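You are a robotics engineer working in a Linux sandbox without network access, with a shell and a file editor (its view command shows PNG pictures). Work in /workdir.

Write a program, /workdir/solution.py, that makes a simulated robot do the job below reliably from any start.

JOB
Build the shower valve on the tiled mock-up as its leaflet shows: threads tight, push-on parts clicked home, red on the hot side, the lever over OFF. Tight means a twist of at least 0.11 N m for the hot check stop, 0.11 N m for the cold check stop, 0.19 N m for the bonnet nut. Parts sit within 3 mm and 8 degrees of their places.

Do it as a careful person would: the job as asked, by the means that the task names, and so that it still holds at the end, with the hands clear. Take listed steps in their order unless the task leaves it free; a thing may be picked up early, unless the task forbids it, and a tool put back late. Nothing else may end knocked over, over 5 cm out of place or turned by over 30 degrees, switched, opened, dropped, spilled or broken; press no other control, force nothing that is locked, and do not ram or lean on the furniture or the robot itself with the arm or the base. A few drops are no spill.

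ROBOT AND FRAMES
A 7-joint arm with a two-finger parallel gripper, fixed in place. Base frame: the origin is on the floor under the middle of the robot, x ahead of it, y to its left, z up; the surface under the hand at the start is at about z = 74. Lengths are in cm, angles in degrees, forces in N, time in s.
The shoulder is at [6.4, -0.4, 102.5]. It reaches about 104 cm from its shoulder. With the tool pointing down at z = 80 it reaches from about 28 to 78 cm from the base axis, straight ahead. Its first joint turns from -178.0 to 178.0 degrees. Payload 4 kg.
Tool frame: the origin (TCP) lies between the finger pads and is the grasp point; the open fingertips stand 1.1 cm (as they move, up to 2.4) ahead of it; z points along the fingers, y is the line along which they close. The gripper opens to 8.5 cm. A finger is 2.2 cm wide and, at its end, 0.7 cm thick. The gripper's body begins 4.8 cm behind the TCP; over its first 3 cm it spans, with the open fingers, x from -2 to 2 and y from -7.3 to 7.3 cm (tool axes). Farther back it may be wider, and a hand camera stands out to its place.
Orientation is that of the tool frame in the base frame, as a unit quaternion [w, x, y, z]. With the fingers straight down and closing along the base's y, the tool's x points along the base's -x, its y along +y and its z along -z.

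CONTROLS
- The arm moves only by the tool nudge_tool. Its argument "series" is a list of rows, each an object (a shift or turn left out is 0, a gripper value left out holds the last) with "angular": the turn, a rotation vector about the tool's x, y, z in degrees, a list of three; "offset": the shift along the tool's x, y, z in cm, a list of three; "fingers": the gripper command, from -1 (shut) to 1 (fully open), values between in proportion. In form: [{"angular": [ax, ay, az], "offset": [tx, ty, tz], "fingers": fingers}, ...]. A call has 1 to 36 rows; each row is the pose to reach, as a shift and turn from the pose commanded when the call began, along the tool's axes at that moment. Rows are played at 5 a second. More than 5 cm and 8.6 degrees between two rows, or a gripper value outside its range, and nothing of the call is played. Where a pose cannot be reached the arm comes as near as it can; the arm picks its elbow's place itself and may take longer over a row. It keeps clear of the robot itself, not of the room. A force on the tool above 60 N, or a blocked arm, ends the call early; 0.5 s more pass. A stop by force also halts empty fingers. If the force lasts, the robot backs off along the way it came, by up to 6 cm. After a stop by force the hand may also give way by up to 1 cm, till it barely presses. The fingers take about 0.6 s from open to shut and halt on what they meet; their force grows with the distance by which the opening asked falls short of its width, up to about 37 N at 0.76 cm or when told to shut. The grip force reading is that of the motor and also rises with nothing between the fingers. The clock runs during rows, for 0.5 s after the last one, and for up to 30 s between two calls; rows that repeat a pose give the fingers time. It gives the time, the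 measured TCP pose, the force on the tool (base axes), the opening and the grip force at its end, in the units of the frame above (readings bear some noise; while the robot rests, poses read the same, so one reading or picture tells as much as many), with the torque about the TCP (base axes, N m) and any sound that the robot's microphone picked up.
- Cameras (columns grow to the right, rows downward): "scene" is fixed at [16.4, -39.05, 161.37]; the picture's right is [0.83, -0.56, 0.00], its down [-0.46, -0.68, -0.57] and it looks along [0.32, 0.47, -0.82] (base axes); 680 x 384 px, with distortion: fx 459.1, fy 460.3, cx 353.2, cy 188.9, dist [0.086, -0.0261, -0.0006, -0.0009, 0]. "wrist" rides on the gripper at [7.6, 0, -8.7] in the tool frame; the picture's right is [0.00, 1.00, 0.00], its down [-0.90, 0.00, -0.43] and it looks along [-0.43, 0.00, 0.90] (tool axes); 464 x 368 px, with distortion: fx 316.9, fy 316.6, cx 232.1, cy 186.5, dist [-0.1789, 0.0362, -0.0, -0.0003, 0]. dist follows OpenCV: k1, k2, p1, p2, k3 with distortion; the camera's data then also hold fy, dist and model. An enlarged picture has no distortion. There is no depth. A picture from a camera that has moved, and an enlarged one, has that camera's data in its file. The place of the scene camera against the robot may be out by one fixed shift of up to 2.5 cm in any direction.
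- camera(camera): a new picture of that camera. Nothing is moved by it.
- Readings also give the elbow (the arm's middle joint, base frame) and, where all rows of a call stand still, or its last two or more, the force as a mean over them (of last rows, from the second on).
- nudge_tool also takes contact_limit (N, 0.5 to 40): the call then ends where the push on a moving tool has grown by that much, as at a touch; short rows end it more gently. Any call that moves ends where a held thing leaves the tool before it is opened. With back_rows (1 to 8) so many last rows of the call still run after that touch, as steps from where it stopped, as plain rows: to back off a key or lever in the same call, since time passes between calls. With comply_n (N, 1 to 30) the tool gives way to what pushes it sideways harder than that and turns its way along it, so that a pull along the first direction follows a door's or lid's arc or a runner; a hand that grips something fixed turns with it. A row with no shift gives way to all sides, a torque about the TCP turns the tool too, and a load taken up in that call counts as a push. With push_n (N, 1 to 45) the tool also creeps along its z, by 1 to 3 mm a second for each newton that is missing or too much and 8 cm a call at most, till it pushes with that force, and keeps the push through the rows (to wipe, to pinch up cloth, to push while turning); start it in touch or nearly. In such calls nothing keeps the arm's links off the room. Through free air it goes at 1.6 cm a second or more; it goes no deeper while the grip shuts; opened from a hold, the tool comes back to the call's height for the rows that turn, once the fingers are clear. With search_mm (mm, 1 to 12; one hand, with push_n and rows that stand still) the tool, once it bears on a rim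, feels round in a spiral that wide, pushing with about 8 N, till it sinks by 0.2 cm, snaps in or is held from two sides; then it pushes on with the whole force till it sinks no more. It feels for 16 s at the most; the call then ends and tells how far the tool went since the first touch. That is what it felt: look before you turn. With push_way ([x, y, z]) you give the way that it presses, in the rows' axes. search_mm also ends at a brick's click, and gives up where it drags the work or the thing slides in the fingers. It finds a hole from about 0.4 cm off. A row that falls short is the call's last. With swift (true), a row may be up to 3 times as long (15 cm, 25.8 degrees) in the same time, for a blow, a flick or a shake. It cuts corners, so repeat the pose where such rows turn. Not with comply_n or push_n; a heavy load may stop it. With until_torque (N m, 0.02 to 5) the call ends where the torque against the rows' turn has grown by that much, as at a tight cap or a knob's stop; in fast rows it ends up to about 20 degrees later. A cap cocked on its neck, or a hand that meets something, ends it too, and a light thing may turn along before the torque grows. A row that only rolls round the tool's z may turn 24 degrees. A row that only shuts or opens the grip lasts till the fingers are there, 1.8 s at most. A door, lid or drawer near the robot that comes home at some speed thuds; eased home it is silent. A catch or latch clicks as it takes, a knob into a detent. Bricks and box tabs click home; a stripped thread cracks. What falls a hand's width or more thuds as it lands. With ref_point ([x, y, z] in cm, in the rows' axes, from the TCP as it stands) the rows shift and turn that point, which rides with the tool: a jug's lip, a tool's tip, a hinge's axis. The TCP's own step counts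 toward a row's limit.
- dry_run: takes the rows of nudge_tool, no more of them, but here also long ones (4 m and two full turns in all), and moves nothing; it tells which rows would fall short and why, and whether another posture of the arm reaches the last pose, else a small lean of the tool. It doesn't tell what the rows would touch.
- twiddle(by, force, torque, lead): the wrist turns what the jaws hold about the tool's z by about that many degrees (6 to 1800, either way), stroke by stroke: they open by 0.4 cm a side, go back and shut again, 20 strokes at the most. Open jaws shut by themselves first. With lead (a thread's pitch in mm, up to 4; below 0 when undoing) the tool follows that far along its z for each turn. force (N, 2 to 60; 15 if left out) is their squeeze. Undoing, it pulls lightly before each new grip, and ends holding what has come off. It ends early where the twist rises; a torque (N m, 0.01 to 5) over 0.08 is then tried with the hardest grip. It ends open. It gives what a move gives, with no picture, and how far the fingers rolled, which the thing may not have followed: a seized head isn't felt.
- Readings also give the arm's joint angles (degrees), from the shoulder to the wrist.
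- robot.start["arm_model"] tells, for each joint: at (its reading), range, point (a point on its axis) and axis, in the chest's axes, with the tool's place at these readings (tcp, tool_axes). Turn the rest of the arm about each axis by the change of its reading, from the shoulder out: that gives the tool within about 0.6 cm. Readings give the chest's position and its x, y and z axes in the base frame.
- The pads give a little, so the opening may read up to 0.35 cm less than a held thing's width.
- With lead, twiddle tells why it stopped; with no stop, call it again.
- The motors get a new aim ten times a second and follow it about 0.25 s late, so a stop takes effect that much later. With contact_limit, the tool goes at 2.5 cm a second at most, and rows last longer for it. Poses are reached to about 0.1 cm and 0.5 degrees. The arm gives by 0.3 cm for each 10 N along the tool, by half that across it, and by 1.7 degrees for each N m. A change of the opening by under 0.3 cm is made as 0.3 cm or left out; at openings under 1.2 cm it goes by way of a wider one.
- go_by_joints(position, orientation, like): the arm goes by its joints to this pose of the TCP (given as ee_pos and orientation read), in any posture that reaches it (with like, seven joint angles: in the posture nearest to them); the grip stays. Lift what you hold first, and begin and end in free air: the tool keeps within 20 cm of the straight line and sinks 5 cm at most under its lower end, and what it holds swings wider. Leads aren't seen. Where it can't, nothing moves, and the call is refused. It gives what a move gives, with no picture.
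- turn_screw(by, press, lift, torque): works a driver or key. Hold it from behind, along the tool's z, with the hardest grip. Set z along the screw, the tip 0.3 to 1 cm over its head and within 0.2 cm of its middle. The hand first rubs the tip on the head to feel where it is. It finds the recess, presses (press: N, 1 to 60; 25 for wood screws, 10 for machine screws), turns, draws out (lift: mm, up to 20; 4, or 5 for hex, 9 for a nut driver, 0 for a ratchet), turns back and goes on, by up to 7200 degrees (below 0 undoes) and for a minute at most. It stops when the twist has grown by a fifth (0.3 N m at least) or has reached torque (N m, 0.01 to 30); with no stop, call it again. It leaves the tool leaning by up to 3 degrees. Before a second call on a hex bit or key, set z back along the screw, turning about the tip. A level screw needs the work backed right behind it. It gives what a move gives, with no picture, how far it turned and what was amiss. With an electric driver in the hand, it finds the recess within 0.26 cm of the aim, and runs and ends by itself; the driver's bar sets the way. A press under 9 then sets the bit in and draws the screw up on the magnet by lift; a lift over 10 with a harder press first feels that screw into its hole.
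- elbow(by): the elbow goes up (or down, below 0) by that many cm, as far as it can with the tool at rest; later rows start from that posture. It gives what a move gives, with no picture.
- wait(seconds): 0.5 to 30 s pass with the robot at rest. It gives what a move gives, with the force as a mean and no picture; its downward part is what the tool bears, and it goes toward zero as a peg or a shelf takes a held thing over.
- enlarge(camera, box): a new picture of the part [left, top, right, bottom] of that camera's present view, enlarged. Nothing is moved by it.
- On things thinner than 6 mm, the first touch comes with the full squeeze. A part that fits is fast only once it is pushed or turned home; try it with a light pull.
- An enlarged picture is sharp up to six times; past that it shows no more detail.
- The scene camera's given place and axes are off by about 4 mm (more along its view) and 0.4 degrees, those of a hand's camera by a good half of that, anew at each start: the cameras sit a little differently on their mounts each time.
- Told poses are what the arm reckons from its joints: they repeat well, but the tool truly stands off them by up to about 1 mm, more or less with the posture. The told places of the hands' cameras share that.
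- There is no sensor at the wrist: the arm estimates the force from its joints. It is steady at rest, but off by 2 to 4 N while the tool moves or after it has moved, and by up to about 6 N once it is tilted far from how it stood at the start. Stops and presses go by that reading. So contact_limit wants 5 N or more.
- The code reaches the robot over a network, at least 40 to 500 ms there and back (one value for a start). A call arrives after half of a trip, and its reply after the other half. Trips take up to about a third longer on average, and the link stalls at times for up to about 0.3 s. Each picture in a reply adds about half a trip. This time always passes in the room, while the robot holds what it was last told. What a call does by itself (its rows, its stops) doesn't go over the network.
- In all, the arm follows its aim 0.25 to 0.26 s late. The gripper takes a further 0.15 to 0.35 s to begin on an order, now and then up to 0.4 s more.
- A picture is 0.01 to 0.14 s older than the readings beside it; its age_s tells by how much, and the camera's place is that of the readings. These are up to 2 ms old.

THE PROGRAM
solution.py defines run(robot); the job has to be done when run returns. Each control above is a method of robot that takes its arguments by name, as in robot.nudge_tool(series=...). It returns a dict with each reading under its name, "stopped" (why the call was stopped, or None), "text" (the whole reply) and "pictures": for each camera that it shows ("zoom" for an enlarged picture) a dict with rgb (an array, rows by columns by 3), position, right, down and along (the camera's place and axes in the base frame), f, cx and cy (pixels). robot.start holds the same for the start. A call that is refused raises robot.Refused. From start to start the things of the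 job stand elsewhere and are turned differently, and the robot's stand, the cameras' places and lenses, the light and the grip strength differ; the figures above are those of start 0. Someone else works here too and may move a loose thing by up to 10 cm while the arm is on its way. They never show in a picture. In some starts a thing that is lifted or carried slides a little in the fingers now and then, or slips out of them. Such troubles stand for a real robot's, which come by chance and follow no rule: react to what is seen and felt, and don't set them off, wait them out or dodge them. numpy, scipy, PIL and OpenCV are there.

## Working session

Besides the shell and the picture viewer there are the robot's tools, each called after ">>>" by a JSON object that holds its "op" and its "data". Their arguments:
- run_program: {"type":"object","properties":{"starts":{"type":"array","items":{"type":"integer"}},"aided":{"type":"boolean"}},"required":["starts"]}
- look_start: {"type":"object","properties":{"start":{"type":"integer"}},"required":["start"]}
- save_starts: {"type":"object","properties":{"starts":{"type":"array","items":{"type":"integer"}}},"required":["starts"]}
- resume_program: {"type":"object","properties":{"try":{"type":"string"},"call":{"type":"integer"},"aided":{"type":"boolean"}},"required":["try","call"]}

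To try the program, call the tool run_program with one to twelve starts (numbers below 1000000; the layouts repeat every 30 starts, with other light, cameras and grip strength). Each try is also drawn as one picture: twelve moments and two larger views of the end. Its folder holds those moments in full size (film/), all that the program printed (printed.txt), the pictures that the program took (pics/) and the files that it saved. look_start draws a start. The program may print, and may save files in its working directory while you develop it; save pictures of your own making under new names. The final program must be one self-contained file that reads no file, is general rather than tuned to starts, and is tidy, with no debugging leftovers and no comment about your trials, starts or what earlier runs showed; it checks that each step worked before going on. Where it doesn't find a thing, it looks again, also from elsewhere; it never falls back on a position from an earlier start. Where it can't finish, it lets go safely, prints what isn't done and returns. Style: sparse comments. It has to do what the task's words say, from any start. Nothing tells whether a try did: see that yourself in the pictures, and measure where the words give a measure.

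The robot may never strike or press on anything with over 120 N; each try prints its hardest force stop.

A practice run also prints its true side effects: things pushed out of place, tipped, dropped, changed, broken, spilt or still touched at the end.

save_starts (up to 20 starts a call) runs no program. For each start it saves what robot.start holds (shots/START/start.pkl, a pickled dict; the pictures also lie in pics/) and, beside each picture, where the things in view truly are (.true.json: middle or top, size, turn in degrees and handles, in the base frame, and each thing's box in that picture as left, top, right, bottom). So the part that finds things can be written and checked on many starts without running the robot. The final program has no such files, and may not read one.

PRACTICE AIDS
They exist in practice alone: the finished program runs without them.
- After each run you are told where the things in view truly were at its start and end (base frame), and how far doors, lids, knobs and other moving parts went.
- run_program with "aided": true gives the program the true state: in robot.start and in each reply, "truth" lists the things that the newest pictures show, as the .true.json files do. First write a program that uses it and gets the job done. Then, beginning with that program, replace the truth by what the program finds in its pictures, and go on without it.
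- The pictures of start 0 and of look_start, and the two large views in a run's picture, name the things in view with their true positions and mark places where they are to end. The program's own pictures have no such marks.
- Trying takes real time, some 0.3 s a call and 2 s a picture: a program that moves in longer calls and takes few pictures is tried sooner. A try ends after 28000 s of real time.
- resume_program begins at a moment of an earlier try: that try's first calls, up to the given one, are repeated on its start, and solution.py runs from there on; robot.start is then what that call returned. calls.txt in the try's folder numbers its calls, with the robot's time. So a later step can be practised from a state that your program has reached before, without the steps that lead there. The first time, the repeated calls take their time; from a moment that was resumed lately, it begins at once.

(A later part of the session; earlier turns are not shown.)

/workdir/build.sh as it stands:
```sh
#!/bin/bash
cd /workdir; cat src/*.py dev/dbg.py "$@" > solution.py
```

View /workdir/runs/050_start520/film.png

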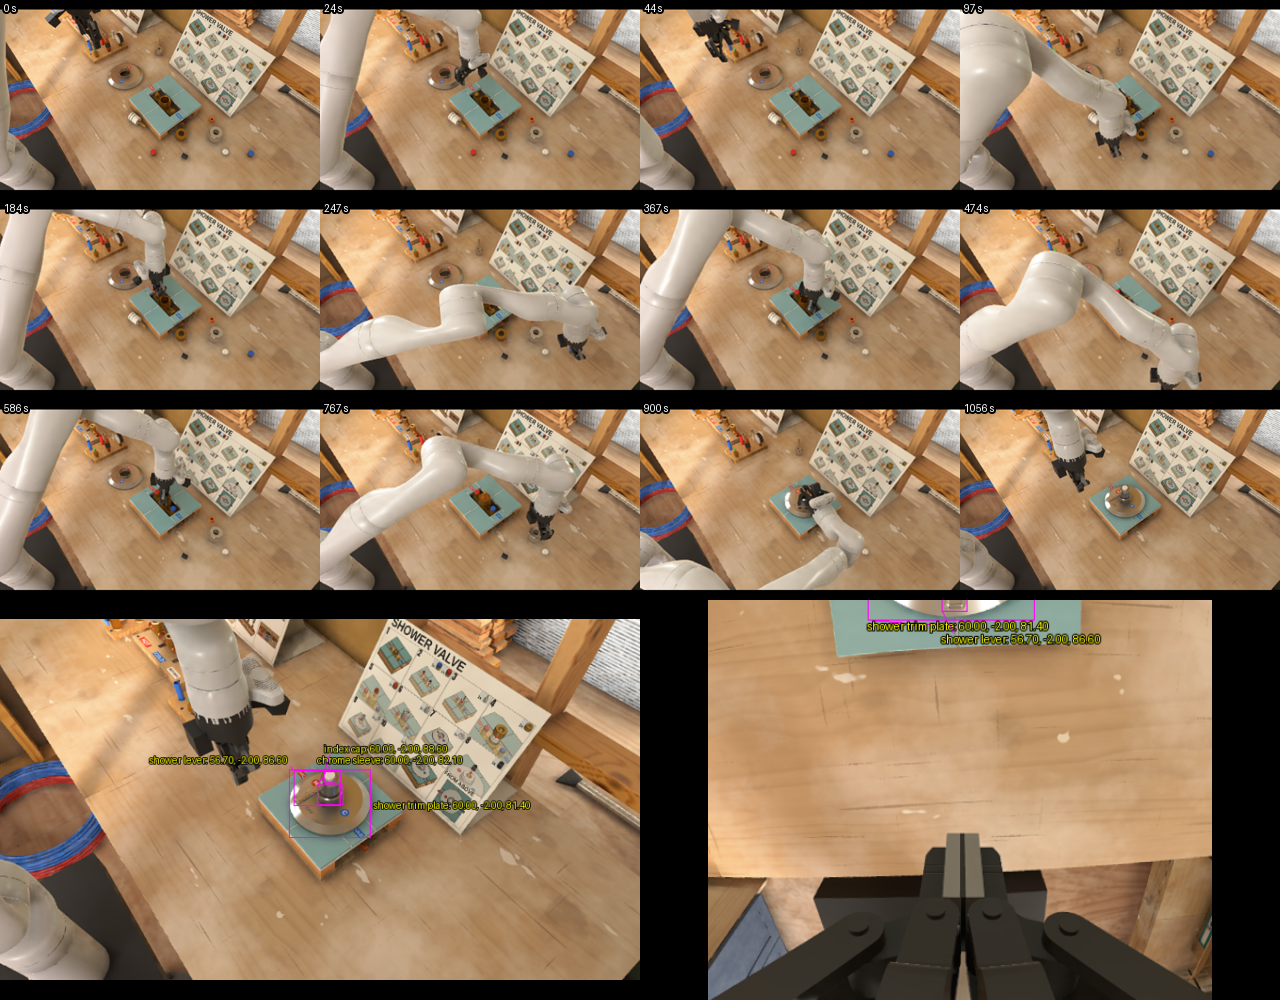

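>>> {"op": "run_program", "data": {"starts": [530,531,532,533,534,535,536,537,538,539]}}

```text
start 530: the program ran to its end; ended at 1238 s after 491 calls; force stops 0; side effects: none; picture: runs/051_start530/film.png
truly, at the start (base frame, cm): scald limit ring middle [68.6, -6.7, 74.8], turned 123.0 degrees; chrome sleeve middle [56.1, -15.8, 76.5], turned 24.0 degrees; shower trim plate middle [65.4, 37.5, 75.6], turned 67.0 degrees; hot check stop middle [46.9, 26.7, 75.0], turned 56.0 degrees; cold check stop middle [69.8, -17.7, 75.0], turned 43.0 degrees; mixer cartridge middle [68.7, -34.4, 75.7], turned 135.0 degrees; bonnet nut middle [55.1, -25.9, 75.3], turned -175.0 degrees; handle spline middle [62.9, -14.6, 74.9], turned -51.0 degrees; shower lever middle [73.6, 9.0, 75.8], turned -11.0 degrees
truly, at the end (base frame, cm): chrome sleeve middle [60.1, 8.0, 82.1], turned 60.0 degrees; shower trim plate middle [60.1, 8.0, 81.4], turned -90.0 degrees; shower lever middle [56.8, 7.9, 86.6], turned -89.0 degrees; index cap middle [60.0, 8.0, 88.6], turned 158.0 degrees
hot check stop: it is not where it was
trim plate: the part slipped out of the fingers
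lever: the fingers met something on their way down
The valve is built.

start 531: the program ran to its end; ended at 1273 s after 587 calls; force stops 0; side effects: none; picture: runs/051_start531/film.png
truly, at the start (base frame, cm): scald limit ring middle [47.9, 20.0, 74.8], turned 171.0 degrees; chrome sleeve middle [39.1, 22.3, 76.5], turned -176.0 degrees; shower trim plate middle [53.1, 55.1, 75.6], turned 134.0 degrees; hot check stop middle [62.1, 13.3, 75.0], turned -101.0 degrees; cold check stop middle [67.6, 10.7, 75.0], turned 100.0 degrees; mixer cartridge middle [51.8, -2.0, 75.7], turned 171.0 degrees; bonnet nut middle [62.8, -1.9, 75.3], turned 157.0 degrees; handle spline middle [49.4, 15.1, 74.9], turned -78.0 degrees; shower lever middle [69.8, 50.1, 75.8], turned 14.0 degrees; index cap middle [73.8, 14.2, 74.7], turned -25.0 degrees
truly, at the end (base frame, cm): chrome sleeve middle [60.0, 28.0, 82.1], turned 24.0 degrees; shower trim plate middle [60.0, 28.0, 81.4], turned -89.0 degrees; shower lever middle [56.8, 28.1, 86.6], turned -91.0 degrees; index cap middle [60.0, 28.0, 88.6], turned -15.0 degrees
scald limit ring: it is not where it was
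chrome sleeve: the part slipped out of the fingers
handle spline: the part slipped out of the fingers
The valve is built.

start 532: the program ran to its end; ended at 1034 s after 444 calls; force stops 0; side effects: none; picture: runs/051_start532/film.png
truly, at the start (base frame, cm): scald limit ring middle [26.4, -53.3, 74.8], turned 54.0 degrees; chrome sleeve middle [35.6, -22.2, 76.5], turned 96.0 degrees; shower trim plate middle [57.4, -17.8, 75.6], turned 29.0 degrees; hot check stop middle [35.1, -52.4, 75.0], turned -142.0 degrees; cold check stop middle [15.6, -39.7, 75.0], turned 57.0 degrees; mixer cartridge middle [26.3, -62.4, 75.7], turned 134.0 degrees; bonnet nut middle [36.1, -61.8, 75.3], turned -147.0 degrees; handle spline middle [39.7, -46.6, 74.9], turned -112.0 degrees; shower lever middle [78.6, -24.1, 75.8], turned 75.0 degrees; index cap middle [30.4, -76.8, 74.7], turned -82.0 degrees
truly, at the end (base frame, cm): chrome sleeve middle [51.5, -40.3, 82.1], turned 137.0 degrees; shower trim plate middle [51.5, -40.3, 81.4], turned -135.0 degrees; shower lever middle [49.3, -38.1, 86.6], turned -134.0 degrees; index cap middle [51.6, -40.3, 88.6], turned -27.0 degrees
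The valve is built.

start 533: the program ran to its end; ended at 952 s after 420 calls; force stops 0; side effects: none; picture: runs/051_start533/film.png
truly, at the start (base frame, cm): scald limit ring middle [35.2, -33.6, 74.8], turned 131.0 degrees; chrome sleeve middle [46.1, -63.5, 76.5], turned 36.0 degrees; shower trim plate middle [68.1, -16.1, 75.6], turned 171.0 degrees; hot check stop middle [14.6, -37.1, 75.0], turned -169.0 degrees; cold check stop middle [25.4, -52.6, 75.0], turned 114.0 degrees; mixer cartridge middle [30.1, -72.5, 75.7], turned 54.0 degrees; bonnet nut middle [37.8, -48.6, 75.3], turned 58.0 degrees; handle spline middle [28.6, -58.2, 74.9], turned -64.0 degrees; shower lever middle [73.6, -33.6, 75.8], turned 127.0 degrees; index cap middle [26.7, -68.6, 74.7], turned -143.0 degrees
truly, at the end (base frame, cm): chrome sleeve middle [51.6, -40.2, 82.1], turned 81.0 degrees; shower trim plate middle [51.6, -40.3, 81.4], turned -136.0 degrees; shower lever middle [49.3, -38.0, 86.6], turned -135.0 degrees; index cap middle [51.6, -40.3, 88.6], turned -118.0 degrees
hot check stop: the part slipped out of the fingers
The valve is built.

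start 534: the program ran to its end; ended at 952 s after 398 calls; force stops 0; side effects: none; picture: runs/051_start534/film.png
truly, at the start (base frame, cm): scald limit ring middle [69.0, -27.5, 74.8], turned 171.0 degrees; chrome sleeve middle [42.2, -28.4, 76.5], turned 82.0 degrees; shower trim plate middle [55.4, 23.0, 75.6], turned -73.0 degrees; hot check stop middle [69.0, -12.9, 75.0], turned -140.0 degrees; cold check stop middle [73.9, -11.5, 75.0], turned 7.0 degrees; mixer cartridge middle [52.1, -20.2, 75.7], turned -32.0 degrees; bonnet nut middle [62.3, -34.7, 75.3], turned 86.0 degrees; handle spline middle [73.3, -19.8, 74.9], turned -143.0 degrees; shower lever middle [74.6, 25.2, 75.8], turned 10.0 degrees; index cap middle [43.8, -12.4, 74.7], turned 31.0 degrees
truly, at the end (base frame, cm): chrome sleeve middle [65.1, 3.0, 82.1], turned 166.0 degrees; shower trim plate middle [65.1, 3.0, 81.4], turned -90.0 degrees; shower lever middle [61.8, 3.0, 86.6], turned -90.0 degrees; index cap middle [65.0, 3.0, 88.6], turned 52.0 degrees
The valve is built.

start 535: the program ran to its end; ended at 1007 s after 412 calls; force stops 0; side effects: none; picture: runs/051_start535/film.png
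truly, at the start (base frame, cm): scald limit ring middle [60.6, 9.4, 74.8], turned -143.0 degrees; chrome sleeve middle [48.0, -12.8, 76.5], turned 139.0 degrees; shower trim plate middle [60.1, 44.3, 75.6], turned 91.0 degrees; hot check stop middle [47.0, 25.7, 75.0], turned 163.0 degrees; cold check stop middle [77.2, -6.4, 75.0], turned -74.0 degrees; mixer cartridge middle [60.0, -5.6, 75.7], turned -121.0 degrees; bonnet nut middle [71.6, -5.3, 75.3], turned 13.0 degrees; handle spline middle [43.0, 9.6, 74.9], turned 31.0 degrees; shower lever middle [74.4, 43.9, 75.8], turned 174.0 degrees; index cap middle [73.1, 2.6, 74.7], turned -13.0 degrees
truly, at the end (base frame, cm): chrome sleeve middle [65.1, 23.0, 82.1], turned -155.0 degrees; shower trim plate middle [65.1, 23.0, 81.4], turned -91.0 degrees; shower lever middle [61.8, 23.0, 86.6], turned -90.0 degrees; index cap middle [65.0, 23.0, 88.6], turned -12.0 degrees
The valve is built.

start 536: the program ran to its end; ended at 1013 s after 420 calls; force stops 0; side effects: none; picture: runs/051_start536/film.png
truly, at the start (base frame, cm): scald limit ring middle [53.1, -28.0, 74.8], turned 84.0 degrees; chrome sleeve middle [74.0, -7.1, 76.5], turned -48.0 degrees; shower trim plate middle [50.1, 21.1, 75.6], turned 23.0 degrees; hot check stop middle [59.0, 7.1, 75.0], turned -5.0 degrees; cold check stop middle [47.9, -38.3, 75.0], turned 94.0 degrees; mixer cartridge middle [58.3, -42.0, 75.7], turned 11.0 degrees; bonnet nut middle [42.5, -24.2, 75.3], turned 179.0 degrees; handle spline middle [60.0, -27.5, 74.9], turned 98.0 degrees; shower lever middle [71.8, 21.1, 75.8], turned 62.0 degrees; index cap middle [47.4, -13.2, 74.7], turned 54.0 degrees
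truly, at the end (base frame, cm): chrome sleeve middle [60.0, -7.1, 82.1], turned -93.0 degrees; shower trim plate middle [60.1, -7.1, 81.4], turned -90.0 degrees; shower lever middle [56.8, -7.1, 86.6], turned -88.0 degrees; index cap middle [60.0, -7.0, 88.6], turned -126.0 degrees
index cap: it is not where it was
The valve is built.

start 537: the program ran to its end; ended at 1160 s after 483 calls; force stops 0; side effects: none; picture: runs/051_start537/film.png
truly, at the start (base frame, cm): scald limit ring middle [69.8, -4.4, 74.8], turned -64.0 degrees; chrome sleeve middle [73.9, 2.5, 76.5], turned -78.0 degrees; shower trim plate middle [58.4, 33.9, 75.6], turned -39.0 degrees; hot check stop middle [44.0, 17.5, 75.0], turned 58.0 degrees; cold check stop middle [67.2, -25.2, 75.0], turned -84.0 degrees; mixer cartridge middle [59.1, -22.5, 75.7], turned -78.0 degrees; bonnet nut middle [63.6, -13.8, 75.3], turned -89.0 degrees; handle spline middle [72.2, -8.9, 74.9], turned -114.0 degrees; shower lever middle [75.2, 36.6, 75.8], turned 8.0 degrees; index cap middle [45.3, 9.9, 74.7], turned -172.0 degrees
truly, at the end (base frame, cm): chrome sleeve middle [60.1, 8.0, 82.1], turned -33.0 degrees; shower trim plate middle [60.1, 8.0, 81.4], turned -90.0 degrees; shower lever middle [56.8, 8.0, 86.6], turned -91.0 degrees; index cap middle [60.0, 8.0, 88.6], turned 178.0 degrees
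bonnet nut: the part slipped out of the fingers
The valve is built.

start 538: the program ran to its end; ended at 5472 s after 1379 calls; force stops 0; side effects: none; picture: runs/051_start538/film.png
truly, at the start (base frame, cm): scald limit ring middle [30.6, -39.7, 74.8], turned 54.0 degrees; chrome sleeve middle [55.0, -62.3, 76.5], turned -38.0 degrees; shower trim plate middle [57.6, -9.2, 75.6], turned -1.0 degrees; hot check stop middle [42.1, -61.3, 75.0], turned 147.0 degrees; cold check stop middle [47.2, -60.6, 75.0], turned -38.0 degrees; mixer cartridge middle [29.9, -57.9, 75.7], turned 120.0 degrees; bonnet nut middle [41.5, -50.3, 75.3], turned 54.0 degrees; handle spline middle [35.3, -46.5, 74.9], turned 156.0 degrees; shower lever middle [43.5, -27.3, 75.8], turned -75.0 degrees; index cap middle [37.1, -38.5, 74.7], turned -154.0 degrees
truly, at the end (base frame, cm): chrome sleeve middle [55.2, -36.8, 82.1], turned -3.0 degrees; shower trim plate middle [55.2, -36.8, 81.4], turned -135.0 degrees; handle spline middle [55.2, -36.8, 86.0], turned -150.0 degrees; shower lever middle [45.5, -26.3, 75.8], turned -67.0 degrees; index cap middle [37.1, -38.5, 74.7], turned -154.0 degrees
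lever: the fingers met something on their way down
lever: the fingers met something on their way down
lever: the fingers met something on their way down
lever: the fingers met something on their way down
lever: the jaws closed to 4.3 cm
lever: the jaws closed to 0.0 cm
lever: the fingers met something on their way down
Stopped: the lever was not found. Not done: lever, index cap.

start 539: the program ran to its end; ended at 1013 s after 432 calls; force stops 0; side effects: none; picture: runs/051_start539/film.png
truly, at the start (base frame, cm): scald limit ring middle [55.7, 5.0, 74.8], turned -167.0 degrees; chrome sleeve middle [46.2, 8.2, 76.5], turned 54.0 degrees; shower trim plate middle [50.4, 42.7, 75.6], turned 37.0 degrees; hot check stop middle [63.7, -3.3, 75.0], turned -161.0 degrees; cold check stop middle [58.2, -2.8, 75.0], turned -39.0 degrees; mixer cartridge middle [33.8, 5.4, 75.7], turned 90.0 degrees; bonnet nut middle [60.8, -12.3, 75.3], turned -143.0 degrees; handle spline middle [60.3, 3.1, 74.9], turned -56.0 degrees; shower lever middle [66.8, 38.8, 75.8], turned 178.0 degrees; index cap middle [53.1, -3.8, 74.7], turned 107.0 degrees
truly, at the end (base frame, cm): chrome sleeve middle [60.0, 18.0, 82.1], turned 89.0 degrees; shower trim plate middle [60.0, 18.0, 81.4], turned -90.0 degrees; shower lever middle [56.8, 18.1, 86.6], turned -91.0 degrees; index cap middle [60.0, 18.0, 88.6], turned 107.0 degrees
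hot check stop: the part slipped out of the fingers
The valve is built.
```

```bash
cd /workdir && ls runs/051_start538/film && ls runs/051_start538/pics/*.png | xargs -n1 basename | tr '\n' ' ' && cat dev/harness.py && cat build.sh && ls dev
```

```text
00_0s.png
01_51s.png
02_249s.png
03_455s.png
04_772s.png
05_1190s.png
06_1848s.png
07_2290s.png
08_2843s.png
09_3551s.png
10_4892s.png
11_5472s.png
000_scene.png 000_wrist.png 009_wrist.png 011_wrist.png 013_wrist.png 016_wrist.png 019_wrist.png 021_wrist.png 024_wrist.png 028_wrist.png 030_wrist.png 033_wrist.png 035_wrist.png 038_wrist.png 040_wrist.png 043_wrist.png 045_wrist.png 048_zoom.png 052_zoom.png 057_zoom.png 072_zoom.png 1000_zoom.png 1002_wrist.png 1003_zoom.png 1005_zoom.png 1007_zoom.png 100_zoom.png 1010_zoom.png 1013_wrist.png 1014_zoom.png 1015_zoom.png 1016_zoom.png 1017_zoom.png 1019_zoom.png 1022_zoom.png 1026_wrist.png 1027_zoom.png 1028_zoom.png 1029_zoom.png 1030_zoom.png 1032_zoom.png 1034_zoom.png 1037_zoom.png 103_zoom.png 1040_zoom.png 1043_zoom.png 1048_zoom.png 1051_wrist.png 1052_zoom.png 1053_zoom.png 1054_zoom.png 1055_zoom.png 1058_zoom.png 1062_zoom.png 1065_wrist.png 1066_zoom.png 1067_zoom.png 1068_zoom.png 1069_zoom.png 1074_zoom.png 1078_wrist.png 1079_zoom.png 1080_zoom.png 1081_zoom.png 1082_zoom.png 1084_zoom.png 1089_zoom.png 108_zoom.png 1093_wrist.png 1094_zoom.png 1095_zoom.png 1096_zoom.png 1097_zoom.png 1100_zoom.png 1103_zoom.png 1105_wrist.png 1107_wrist.png 1108_zoom.png 1109_zoom.png 1110_zoom.png 1111_zoom.png 1113_zoom.png 1117_zoom.png 1119_wrist.png 1120_zoom.png 1121_zoom.png 1122_zoom.png 1123_zoom.png 1125_wrist.png 1126_zoom.png 1128_zoom.png 1131_zoom.png 1133_zoom.png 1137_wrist.png 1138_zoom.png 1139_zoom.png 1140_zoom.png 1141_zoom.png 1144_zoom.png 1147_zoom.png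 1149_zoom.png 1152_zoom.png 1155_zoom.png 1159_zoom.png 1162_wrist.png 1163_zoom.png 1164_zoom.png 1165_zoom.png 1166_zoom.png 1169_zoom.png 1175_zoom.png 1177_zoom.png 1181_zoom.png 1185_zoom.png 1188_zoom.png 1191_wrist.png 1192_zoom.png 1193_zoom.png 1194_zoom.png 1197_wrist.png 1198_zoom.png 1199_zoom.png 1200_zoom.png 1202_zoom.png 1204_wrist.png 1205_zoom.png 1206_zoom.png 1209_zoom.png 121_zoom.png 1220_zoom.png 1222_zoom.png 1228_zoom.png 1237_zoom.png 1240_zoom.png 1243_wrist.png 1244_zoom.png 1245_zoom.png 1246_zoom.png 1247_zoom.png 1249_zoom.png 1251_zoom.png 1255_wrist.png 1256_zoom.png 1257_zoom.png 1258_zoom.png 1259_zoom.png 1261_zoom.png 1264_zoom.png 1267_wrist.png 1268_zoom.png 1269_zoom.png 1270_zoom.png 1271_zoom.png 1274_zoom.png 1277_zoom.png 1279_wrist.png 1280_zoom.png 1282_zoom.png 1283_zoom.png 1284_zoom.png 1286_wrist.png 1287_zoom.png 1288_zoom.png 1289_zoom.png 1290_zoom.png 1292_zoom.png 1295_zoom.png 1297_zoom.png 1300_zoom.png 1303_zoom.png 1306_zoom.png 1309_wrist.png 1310_zoom.png 1311_zoom.png 1312_zoom.png 1313_zoom.png 1315_zoom.png 1320_zoom.png 1323_wrist.png 1324_zoom.png 1325_zoom.png 1326_zoom.png 1327_zoom.png 1333_zoom.png 1336_wrist.png 1337_zoom.png 1338_zoom.png 1339_zoom.png 1340_zoom.png 1342_zoom.png 1344_zoom.png 1347_wrist.png 1348_zoom.png 1349_zoom.png 1350_zoom.png 1351_zoom.png 1354_zoom.png 1359_zoom.png 1363_zoom.png 1367_zoom.png 1369_zoom.png 1372_zoom.png 1375_wrist.png 1376_zoom.png 1378_zoom.png 1381_zoom.png 1384_zoom.png 1388_wrist.png 1389_zoom.png 1390_zoom.png 1391_zoom.png 1392_zoom.png 1395_zoom.png 1397_wrist.png 1398_zoom.png 1399_zoom.png 1400_zoom.png 1401_zoom.png 1403_zoom.png 1408_zoom.png 1410_zoom.png 1415_zoom.png 1417_zoom.png 1422_wrist.png 1423_zoom.png 1425_wrist.png 1426_zoom.png 1427_zoom.png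 1428_zoom.png 1429_zoom.png 1432_zoom.png 1437_wrist.png 1438_zoom.png 1440_zoom.png 1441_zoom.png 1442_zoom.png 1444_wrist.png 1445_zoom.png 1446_zoom.png 1449_wrist.png 147_zoom.png 152_zoom.png 156_zoom.png 168_zoom.png 194_zoom.png 197_zoom.png 200_zoom.png 210_zoom.png 237_zoom.png 239_zoom.png 242_zoom.png 253_zoom.png 274_zoom.png 276_wrist.png 277_zoom.png 278_zoom.png 279_zoom.png 280_zoom.png 282_zoom.png 285_zoom.png 290_zoom.png 299_zoom.png 308_zoom.png 311_zoom.png 314_zoom.png 316_zoom.png 320_zoom.png 331_zoom.png 342_zoom.png 356_zoom.png 359_zoom.png 362_zoom.png 370_zoom.png 389_zoom.png 391_zoom.png 394_zoom.png 404_zoom.png 407_zoom.png 412_zoom.png 421_zoom.png 423_zoom.png 426_wrist.png 427_zoom.png 428_zoom.png 429_zoom.png 430_zoom.png 432_zoom.png 434_zoom.png 436_zoom.png 439_zoom.png 442_zoom.png 445_zoom.png 447_wrist.png 448_zoom.png 450_zoom.png 452_wrist.png 453_zoom.png 454_zoom.png 455_zoom.png 456_zoom.png 458_wrist.png 459_zoom.png 460_zoom.png 461_zoom.png 462_zoom.png 465_zoom.png 468_zoom.png 471_zoom.png 473_zoom.png 476_zoom.png 479_wrist.png 480_zoom.png 481_zoom.png 482_zoom.png 484_wrist.png 485_zoom.png 486_zoom.png 487_zoom.png 488_zoom.png 490_wrist.png 491_zoom.png 492_zoom.png 493_zoom.png 494_zoom.png 497_zoom.png 503_zoom.png 507_wrist.png 508_zoom.png 509_zoom.png 510_zoom.png 511_zoom.png 514_zoom.png 518_zoom.png 522_zoom.png 524_zoom.png 529_zoom.png 540_zoom.png 543_zoom.png 545_wrist.png 546_zoom.png 547_zoom.png 548_zoom.png 549_zoom.png 551_zoom.png 553_zoom.png 555_zoom.png 558_zoom.png 560_wrist.png 563_wrist.png 564_zoom.png 565_zoom.png 566_zoom.png 567_zoom.png 569_wrist.png 570_zoom.png 571_zoom.png 572_zoom.png 573_zoom.png 575_zoom.png 578_zoom.png 581_zoom.png 585_zoom.png 588_wrist.png 589_zoom.png 590_zoom.png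 591_zoom.png 592_zoom.png 595_zoom.png 599_zoom.png 603_zoom.png 608_zoom.png 612_wrist.png 613_zoom.png 614_zoom.png 615_zoom.png 616_zoom.png 618_wrist.png 619_zoom.png 620_zoom.png 621_zoom.png 622_zoom.png 625_zoom.png 628_zoom.png 631_wrist.png 632_zoom.png 633_zoom.png 634_zoom.png 635_zoom.png 637_zoom.png 641_zoom.png 644_zoom.png 647_zoom.png 651_wrist.png 652_zoom.png 654_wrist.png 655_zoom.png 656_zoom.png 657_zoom.png 658_zoom.png 661_wrist.png 662_zoom.png 663_zoom.png 664_zoom.png 665_zoom.png 667_wrist.png 668_zoom.png 670_zoom.png 671_zoom.png 673_zoom.png 675_zoom.png 677_wrist.png 678_zoom.png 679_zoom.png 680_zoom.png 681_zoom.png 684_zoom.png 689_zoom.png 693_zoom.png 698_zoom.png 703_zoom.png 706_zoom.png 710_zoom.png 713_zoom.png 716_wrist.png 717_zoom.png 718_zoom.png 719_zoom.png 720_zoom.png 722_zoom.png 726_zoom.png 728_zoom.png 734_zoom.png 736_zoom.png 741_zoom.png 751_zoom.png 754_zoom.png 756_wrist.png 757_zoom.png 758_zoom.png 759_zoom.png 760_zoom.png 762_zoom.png 764_zoom.png 767_zoom.png 769_zoom.png 773_zoom.png 776_zoom.png 781_wrist.png 782_zoom.png 783_zoom.png 784_zoom.png 786_wrist.png 787_zoom.png 788_zoom.png 789_zoom.png 790_zoom.png 792_zoom.png 796_zoom.png 799_zoom.png 801_zoom.png 805_wrist.png 806_zoom.png 807_zoom.png 808_zoom.png 810_zoom.png 812_zoom.png 815_zoom.png 817_zoom.png 820_wrist.png 821_zoom.png 823_zoom.png 824_zoom.png 825_zoom.png 827_wrist.png 828_zoom.png 829_zoom.png 830_zoom.png 831_zoom.png 833_zoom.png 836_zoom.png 839_wrist.png 840_zoom.png 841_zoom.png 842_zoom.png 843_zoom.png 845_wrist.png 846_zoom.png 847_zoom.png 848_zoom.png 849_zoom.png 851_zoom.png 855_zoom.png 858_zoom.png 860_zoom.png 863_wrist.png 865_wrist.png 866_zoom.png 867_zoom.png 868_zoom.png 869_zoom.png 871_zoom.png 874_wrist.png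 875_zoom.png 876_zoom.png 877_zoom.png 878_zoom.png 880_wrist.png 881_zoom.png 882_zoom.png 883_zoom.png 886_zoom.png 894_zoom.png 899_zoom.png 901_zoom.png 905_wrist.png 906_zoom.png 907_zoom.png 910_zoom.png 913_zoom.png 916_zoom.png 921_zoom.png 924_wrist.png 925_zoom.png 927_zoom.png 928_zoom.png 929_zoom.png 932_zoom.png 937_zoom.png 939_zoom.png 943_zoom.png 946_zoom.png 949_wrist.png 950_zoom.png 953_wrist.png 954_zoom.png 955_zoom.png 957_wrist.png 958_zoom.png 963_zoom.png 977_zoom.png 979_zoom.png 981_wrist.png 982_zoom.png 983_zoom.png 984_zoom.png 985_zoom.png 987_zoom.png 989_zoom.png 992_zoom.png 994_zoom.png 997_zoom.png cat: dev/harness.py: No such file or directory
```

View /workdir/runs/051_start538/film.png

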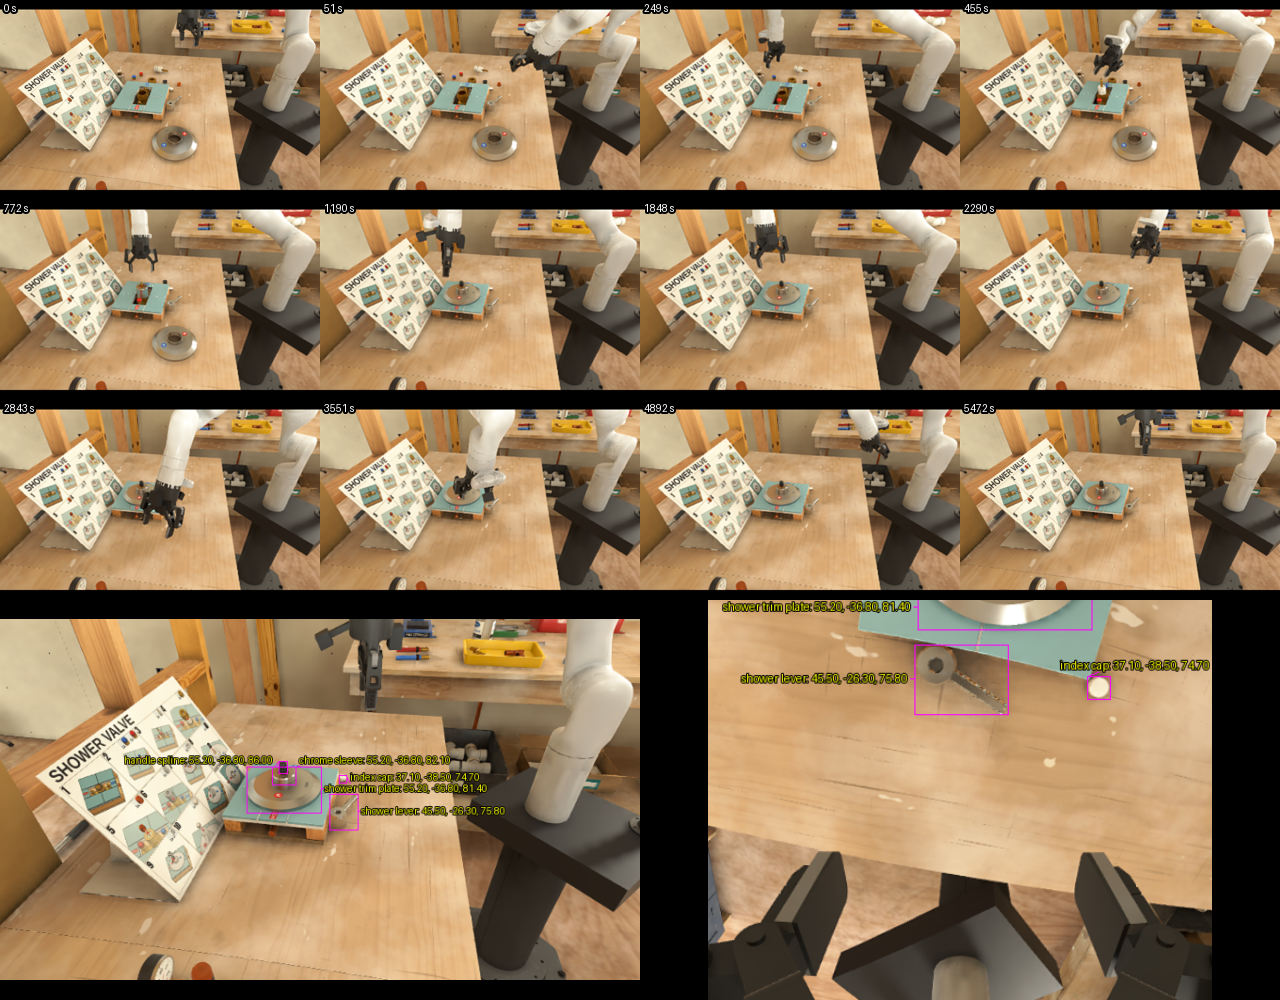

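```bash
cd /workdir && cat dev/mt.py; cat build.sh; ls dev; P=runs/051_start538/pics; python3 dev/mt.py 5 300 $P/{035_wrist,038_wrist,040_wrist,389_zoom,391_zoom,394_zoom,404_zoom,407_zoom,412_zoom,421_zoom,423_zoom,426_wrist,427_zoom,428_zoom,429_zoom,430_zoom,432_zoom,434_zoom,522_zoom,524_zoom,529_zoom,734_zoom,736_zoom,741_zoom,963_zoom}.png; awk '$1>=360 && $1<=420' runs/051_start538/calls.txt | tr '\n' ';'
```

```text
import sys, glob
from PIL import Image, ImageDraw
cols, w = int(sys.argv[1]), int(sys.argv[2])
files = sys.argv[3:]
ims = []
for f in files:
    im = Image.open(f).convert("RGB"); h = int(w * im.height / im.width)
    im = im.resize((w, h), Image.LANCZOS)
    ImageDraw.Draw(im).text((3, 3), f.replace("runs/", "").replace("pics/", "").replace("_zoom.png", ""), fill=(255, 255, 0))
    ims.append(im)
H = max(i.height for i in ims); rows = -(-len(ims) // cols)
m = Image.new("RGB", (cols * w, rows * H))
for k, im in enumerate(ims): m.paste(im, (k % cols * w, k // cols * H))
m.save("pics/m.png")
#!/bin/bash
cd /workdir; cat src/*.py dev/dbg.py "$@" > solution.py
c1.py
c2.py
c3.py
cand.py
corner.py
data.py
dbg.py
drop.py
e1.py
e2.py
e3.py
e4.py
e5.py
e6.py
e7.py
ed.py
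f2.py
final_v1.py
final_v2.py
final_v3.py
final_v4.py
fitdims.py
flip.py
g1.py
g2.py
g3.py
g4.py
g5.py
g6.py
g7.py
g8.py
g9.py
h1.py
h2.py
h3.py
h4.py
h5.py
h6.py
h7.py
hid.py
k1.py
lib0.py
mock1.pkl
mock1.py
mock2.py
mock3.py
mock4.pkl
mock4.py
mt.py
off.py
old.py
p1.py
p2.py
p3.py
p4.py
p5.py
p6.py
pipe.py
pipe2.py
q1.py
q2.py
q3.py
q4.py
r1.py
r2.py
show.sh
slide.py
slips.py
spin.py
src_v2
sv.py
sweep.py
t1.py
t2.py
t3.py
t4.py
tr.py
twist.py
v1.py
v10.py
v11.py
v12.py
v2.py
v3.py
v4.py
v5.py
v6.py
v7.py
v8.py
v9.py
x_held0.pkl
x_held1.pkl
x_told.pkl
x_tool.pkl
360 940.4 s nudge_tool;361 942.0 s nudge_tool;362 943.6 s nudge_tool;363 946.4 s nudge_tool;364 949.1 s nudge_tool;365 949.4 s enlarge;366 960.9 s nudge_tool;367 961.1 s enlarge;368 971.6 s nudge_tool;369 973.9 s nudge_tool;370 976.7 s nudge_tool;371 978.0 s elbow;372 978.3 s enlarge;373 980.4 s nudge_tool;374 981.5 s nudge_tool;375 982.6 s nudge_tool;376 984.6 s nudge_tool;377 985.9 s nudge_tool;378 987.4 s nudge_tool;379 988.8 s nudge_tool;380 991.9 s nudge_tool;381 992.2 s enlarge;382 1005.6 s nudge_tool;383 1005.9 s enlarge;384 1012.5 s nudge_tool;385 1012.7 s camera;386 1036.6 s enlarge;387 1037.2 s enlarge;388 1037.7 s enlarge;389 1038.3 s enlarge;390 1040.4 s nudge_tool;391 1040.7 s enlarge;392 1046.8 s nudge_tool;393 1047.0 s enlarge;394 1051.0 s nudge_tool;395 1051.3 s enlarge;396 1066.5 s nudge_tool;397 1066.8 s enlarge;398 1074.0 s nudge_tool;399 1076.5 s nudge_tool;400 1076.8 s enlarge;401 1092.8 s nudge_tool;402 1096.5 s elbow;403 1096.7 s enlarge;404 1108.0 s nudge_tool;405 1108.3 s camera;406 1129.3 s enlarge;407 1129.9 s enlarge;408 1133.8 s nudge_tool;409 1134.1 s camera;410 1162.3 s enlarge;411 1163.0 s enlarge;412 1163.5 s enlarge;413 1164.2 s enlarge;414 1168.3 s nudge_tool;415 1168.5 s camera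;416 1184.3 s enlarge;417 1184.9 s enlarge;418 1185.5 s enlarge;419 1186.2 s enlarge;420 1189.7 s nudge_tool;
```

View /workdir/pics/m.png

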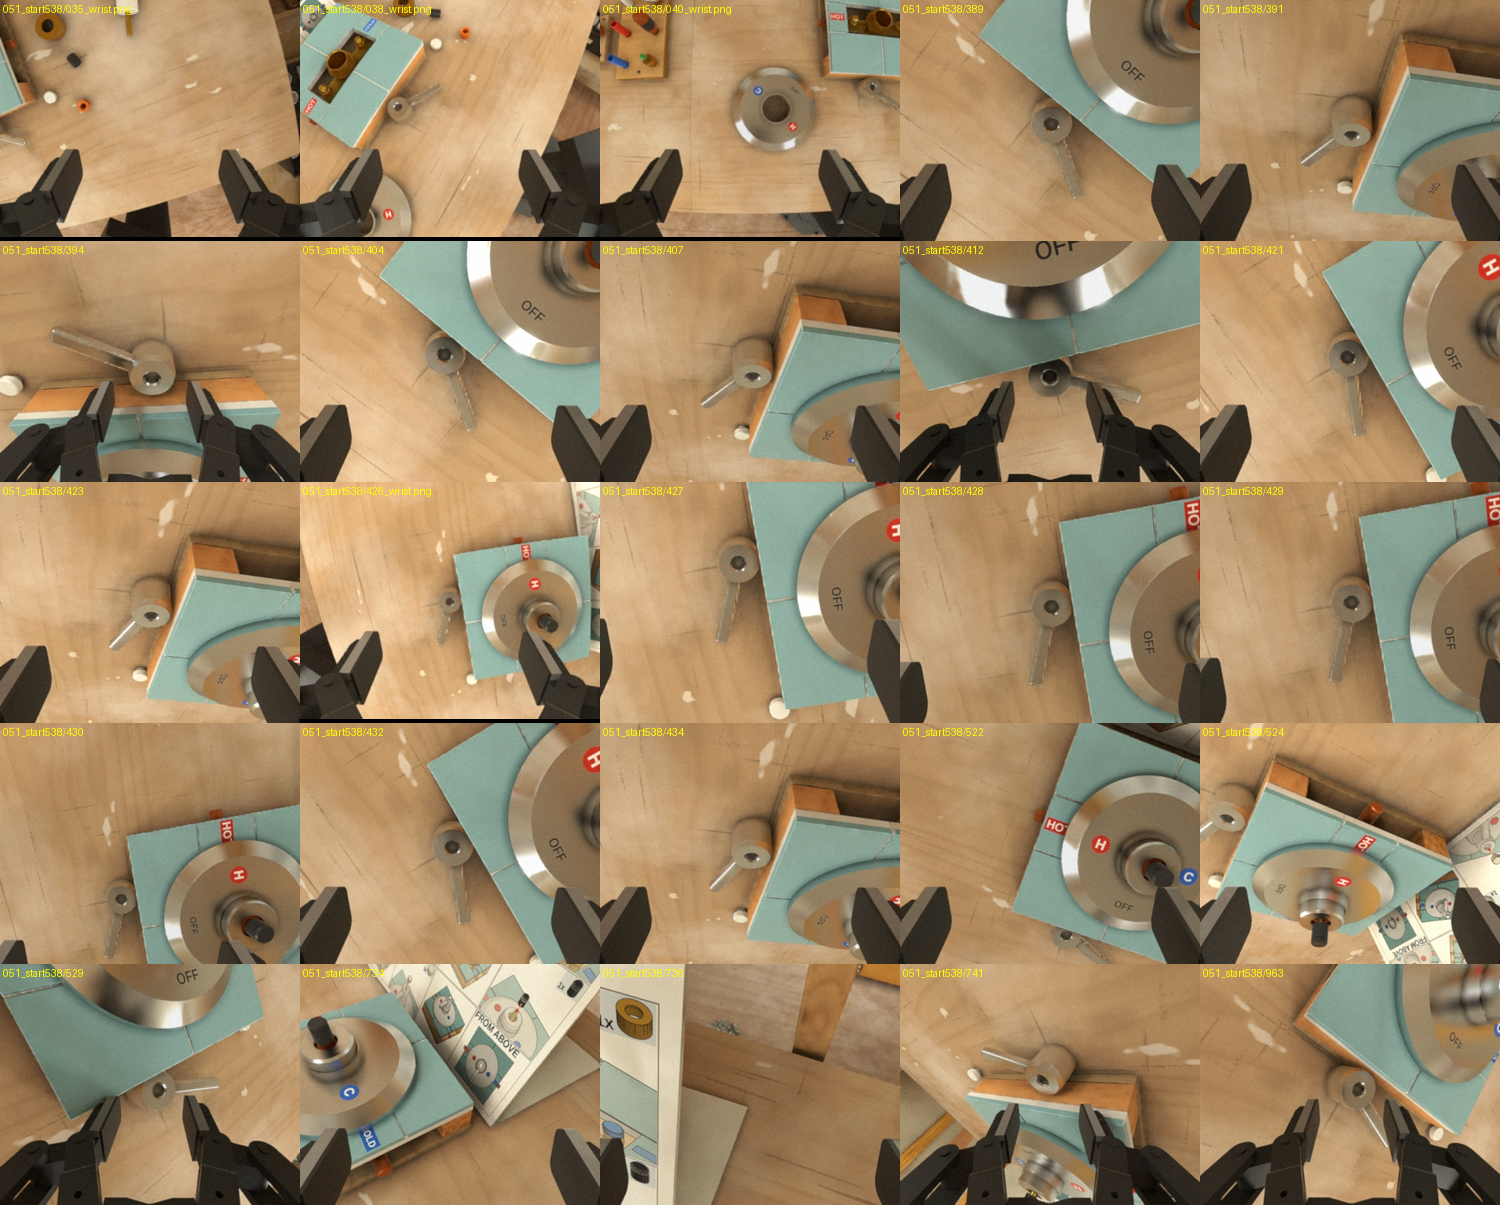

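```bash
cd /workdir && cat dev/off.py; echo ------; cat dev/corner.py; echo ------; cat runs/051_start538/pics/389_zoom.json; echo; sed -n 800,875p solution.py
```

```text
import sys; sys.path.insert(0,'/workdir/dev')
from sv import *
import functools
np.set_printoptions(precision=2, suppress=True, linewidth=200)
L = load_src(); kinds = {k.name: k for k in L.STEPS + [L.VALVE]}
def load(r):
    r = 'runs/' + r; recs = records(r); mid, yaw, shift, error = pickle.load(open(r + '/mock.pkl', 'rb'))[:4]
    import re
    m = re.search(r'DBG leaflet \S+ \[ *(\S+) +(\S+) +\S+ *\] (\S+)', open(r + '/trace.txt').read()); leaflet = None
    if m: ly = float(m[3]) + 90; leaflet = (np.array([float(m[1]), float(m[2]), 74]) - L.heading(ly) * 9.65, ly)
    @functools.lru_cache(24)
    def make(i):
        rec = recs[i]; v = view_of(L, rec); v.site = L.Site(mid, yaw); v.site.tile = rec['tile']; v.tag = rec['tag'] or ''; v.site.leaflet = leaflet if i > 14 else None
        for key in ('built', 'loose'):
            for n, (p, R) in (rec.get(key) or {}).items(): getattr(v.site, key)[kinds[n]] = L.Part(kinds[n], p, R)
        return v
    class Views:
        rec = recs
        def __len__(s): return len(recs)
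        def __getitem__(s, i): return [make(j) for j in range(*i.indices(len(recs)))] if isinstance(i, slice) else make(range(len(recs))[i])
    views = Views()
    return views, [(i, what, L.Part(kinds[n], p, R, s)) for i, what, n, p, R, s in fits(r)]
RUNS = ['015_start0', '015_start1', '015_start11', '015_start2', '016_start0', '016_start1', '016_start2', '017_start0', '017_start1']
def sheet(items, cols=4, sc=.8):
    tiles = []
    for v, part, text in items:
        s = sc * 464 / v.rgb.shape[1]; im = draw(L, v, part, s) if part else cv2.resize(v.rgb.astype(np.uint8), None, fx=s, fy=s); cv2.putText(im, text, (3, 12), 0, 0.4, (255, 255, 0), 1); tiles.append(im)
    save('pics/m.png', tiles, cols)
------

# practice only: pushes small parts against the mock-up by the pipe and fetches them
def run(robot):
    robot = Spy(robot); job = Job(robot); arm = job.arm
    job.find_mockup(); job.survey(); site = job.site
    rng = np.random.default_rng(int(abs(robot.start["ee_pos"][0] * 1000 + robot.start["ee_pos"][1] * 7919)) + CORNER_SEED)
    for kind in [CAP, RING, SPLINE, COLD_STOP, CAP, RING]:
        try:
            places = [(u, s) for u in rng.uniform(-3, 3, 4) for s in (-1, 1)]
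            places = [(u, s) for u, s in places if min(plan_gaps(site.at(u, s * v), np.array([r for p in site.loose.values() if p.kind is not kind for r in p.blocks()])).min() for v in (13, 16, 19)) > 4]
            if not places: print("no room", kind.name); continue
            u, s = places[0]
            job.pick(job.locate(kind, site.middle))
            rest = kind.rests[int(rng.integers(len(kind.rests)))]
            site.free_spots = lambda *a: [site.at(u, s * 16)]
            try: job.set_down(rest if rest[0] < 100 else kind.lying)
            finally: del site.free_spots
            part = job.locate(kind, site.middle); u, v = site.place(part.middle)
            if abs(u) > 4 or not 13 < abs(v) < 18: print("rolled away", kind.name); continue
            job.open_to(0.3)
            R = min((hand_axes(site.yaw + a) for a in (90, -90)), key=lambda R: -job.reach.room(site.at(u, v, 77), R))
            p = site.at(u, v + s * 3, BENCH + 0.3 + fingertip(0.3))
            job.go(p + 3 * UP, R); arm.line(p, step=1)
            arm.touch(site.at(u, s * (TILE_HALF + 2 * kind.radius + 1.15), p[2]), step=0.3)
            arm.line(arm.p + heading(site.yaw + 90) * s, step=0.5); arm.rise(84)
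            site.loose[kind] = part.shifted(site.at(u, s * 12.2, part.middle[2]) - part.middle, np.zeros(3))
        except Trouble as trouble:
            print("setup", kind.name, trouble); job.back_off()
            if arm.load is not None: job.set_down(UPRIGHT)
            continue
        print("DBG == fetch", kind.name, arm.reply["time_s"]); notes = []
        for n in range(8):
            try:
                part = job.locate(kind, site.middle)
                notes.append("at %.1f %.1f tip %.0f" % (*site.place(part.middle), math.degrees(math.acos(np.clip(part.axis[2], -1, 1)))))
                job.set_down(job.pick(part) or UPRIGHT); notes.append("GOT"); break
            except Trouble as trouble:
                notes.append(str(trouble)[:26]); job.back_off()
                if arm.load is not None: job.set_down(UPRIGHT)
            except GiveUp as e:
                notes.append("LOST"); break
        print(kind.name, "|".join(notes))
        if notes[-1] != "GOT": break
CORNER_SEED = 1
------
{"position": [53.68, -26.94, 104.19], "right": [-0.0837, -0.9965, 0.0074], "down": [-0.9676, 0.083, 0.2387], "along": [-0.2384, 0.0128, -0.9711], "f": 451.0, "cx": 232.7, "cy": 187.6, "age_s": 0.026}
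# ---------------------------------------------------------------- the arm

GIVE_UP, GIVE_OUT = 0.03, 0.013  # cm for each N


def hand_balls(width):
    """Balls (x, y, z, radius) in the tool frame that stand for the hand; the first twelve are the fingertips."""
    tip, half = fingertip(width), width / 2
    ends = [(x, s * (half + y), tip, 0) for s in (1, -1) for x in (-1.1, 0, 1.1) for y in (0, 0.75)]
    outline = [(0.8, half + 0.4, tip - 1.2, 0.3), (0.7, half + 1.0, tip - 1.4, 0.4), (0.7, half + 1.1, tip - 2.4, 0.5),
               (0.7, half + 1.2, tip - 3.5, 0.7), (1.0, half + 1.5, tip - 5, 1.0), (1.0, 3.9 + 0.28 * width, -5.2, 1.0),
               (0.8, 5.4 + 0.1 * width, -7.2, 1.1), (0.8, 5.0, -9.5, 1.4)]
    links = [(sx * x, sy * y, z, r) for x, y, z, r in outline for sx in (1, -1) for sy in (1, -1)]
    body = [(0, y, -6.8, 2) for y in (-2, 0, 2)] + [(0, 0, z, 4) for z in (-10, -13)]
    wrist = [(0, 0, z, 4.8) for z in (-17, -22, -27, -32)]
    fittings = [(8.3, 0, -10.4, 2), (5.5, 0, -12, 1.3), (6, 2.5, -16.5, 2.5), (6, -2.5, -16.5, 2.5), (-4.3, 0, -11, 2.2)]
    return np.array(ends + links + body + wrist + fittings, float)


def moved(balls, p, R):
    return np.column_stack([balls[:, :3] @ R.T + p, balls[:, 3]])


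def block(middle, yaw, half_u, half_v, radius, top):
    """Something in the way, as a rounded box that stands on the bench."""
    return [middle[0], middle[1], *heading(yaw)[:2], half_u, half_v, radius, top]


def plan_gaps(points, blocks):
    x, y, c, s, half_u, half_v, radius, _ = blocks.T
    dx, dy = points[..., 0, None] - x, points[..., 1, None] - y
    u, v = abs(dx * c + dy * s) - half_u, abs(dy * c - dx * s) - half_v
    return np.hypot(np.maximum(u, 0), np.maximum(v, 0)) + np.minimum(np.maximum(u, v), 0) - radius


def clearances(balls, blocks):
    """The least gap to each block."""
    side, over = plan_gaps(balls, blocks), balls[:, 2, None] - blocks[:, 7]
    gaps = np.hypot(np.maximum(side, 0), np.maximum(over, 0)) + np.minimum(np.maximum(side, over), 0)
    return (gaps - balls[:, 3, None]).min(0)


def lift_needed(balls, blocks, margin):
    """How far the balls have to rise to keep this margin to everything."""
    side, room = np.maximum(plan_gaps(balls, blocks), 0), balls[:, 3, None] + margin
    tops = np.where(side < room, blocks[:, 7] + np.sqrt(np.maximum(room ** 2 - side ** 2, 0)), 0)
    return (np.maximum(tops.max(1), BENCH + room[:, 0]) - balls[:, 2]).max()


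class Arm:
    def __init__(self, robot):
        self.robot, self.reply = robot, robot.start
        self.reach = Reach(robot.start)
        self.p, self.R = self.measured()
        self.shift, self.error = np.zeros(3), np.zeros(6)
        self.load = None
        self.held_width = 0.0
        self.sounds = ""
        self.lens = View(robot.start["pictures"]["wrist"])

    @property
    def width(self):
        return min(max(self.reply["gripper_width"], 0), 8.5)

    def measured(self):
        w, *xyz = self.reply["orientation"]
        return np.array(self.reply["ee_pos"]), Rotation.from_quat([*xyz, w]).as_matrix()

    def call(self, name, **arguments):
        try:
            self.reply = getattr(self.robot, name)(**arguments)
        except self.robot.Refused as refusal:
            raise Trouble(f"{name} was refused: {refusal}") from refusal
        self.sounds += " ".join(line for line in self.reply["text"].splitlines() if line.startswith("heard"))
        if self.reply["stopped"] or name == "twiddle" or "push_n" in arguments or "out of reach" in self.reply["text"]:
            self.p, self.R = self.measured()
```

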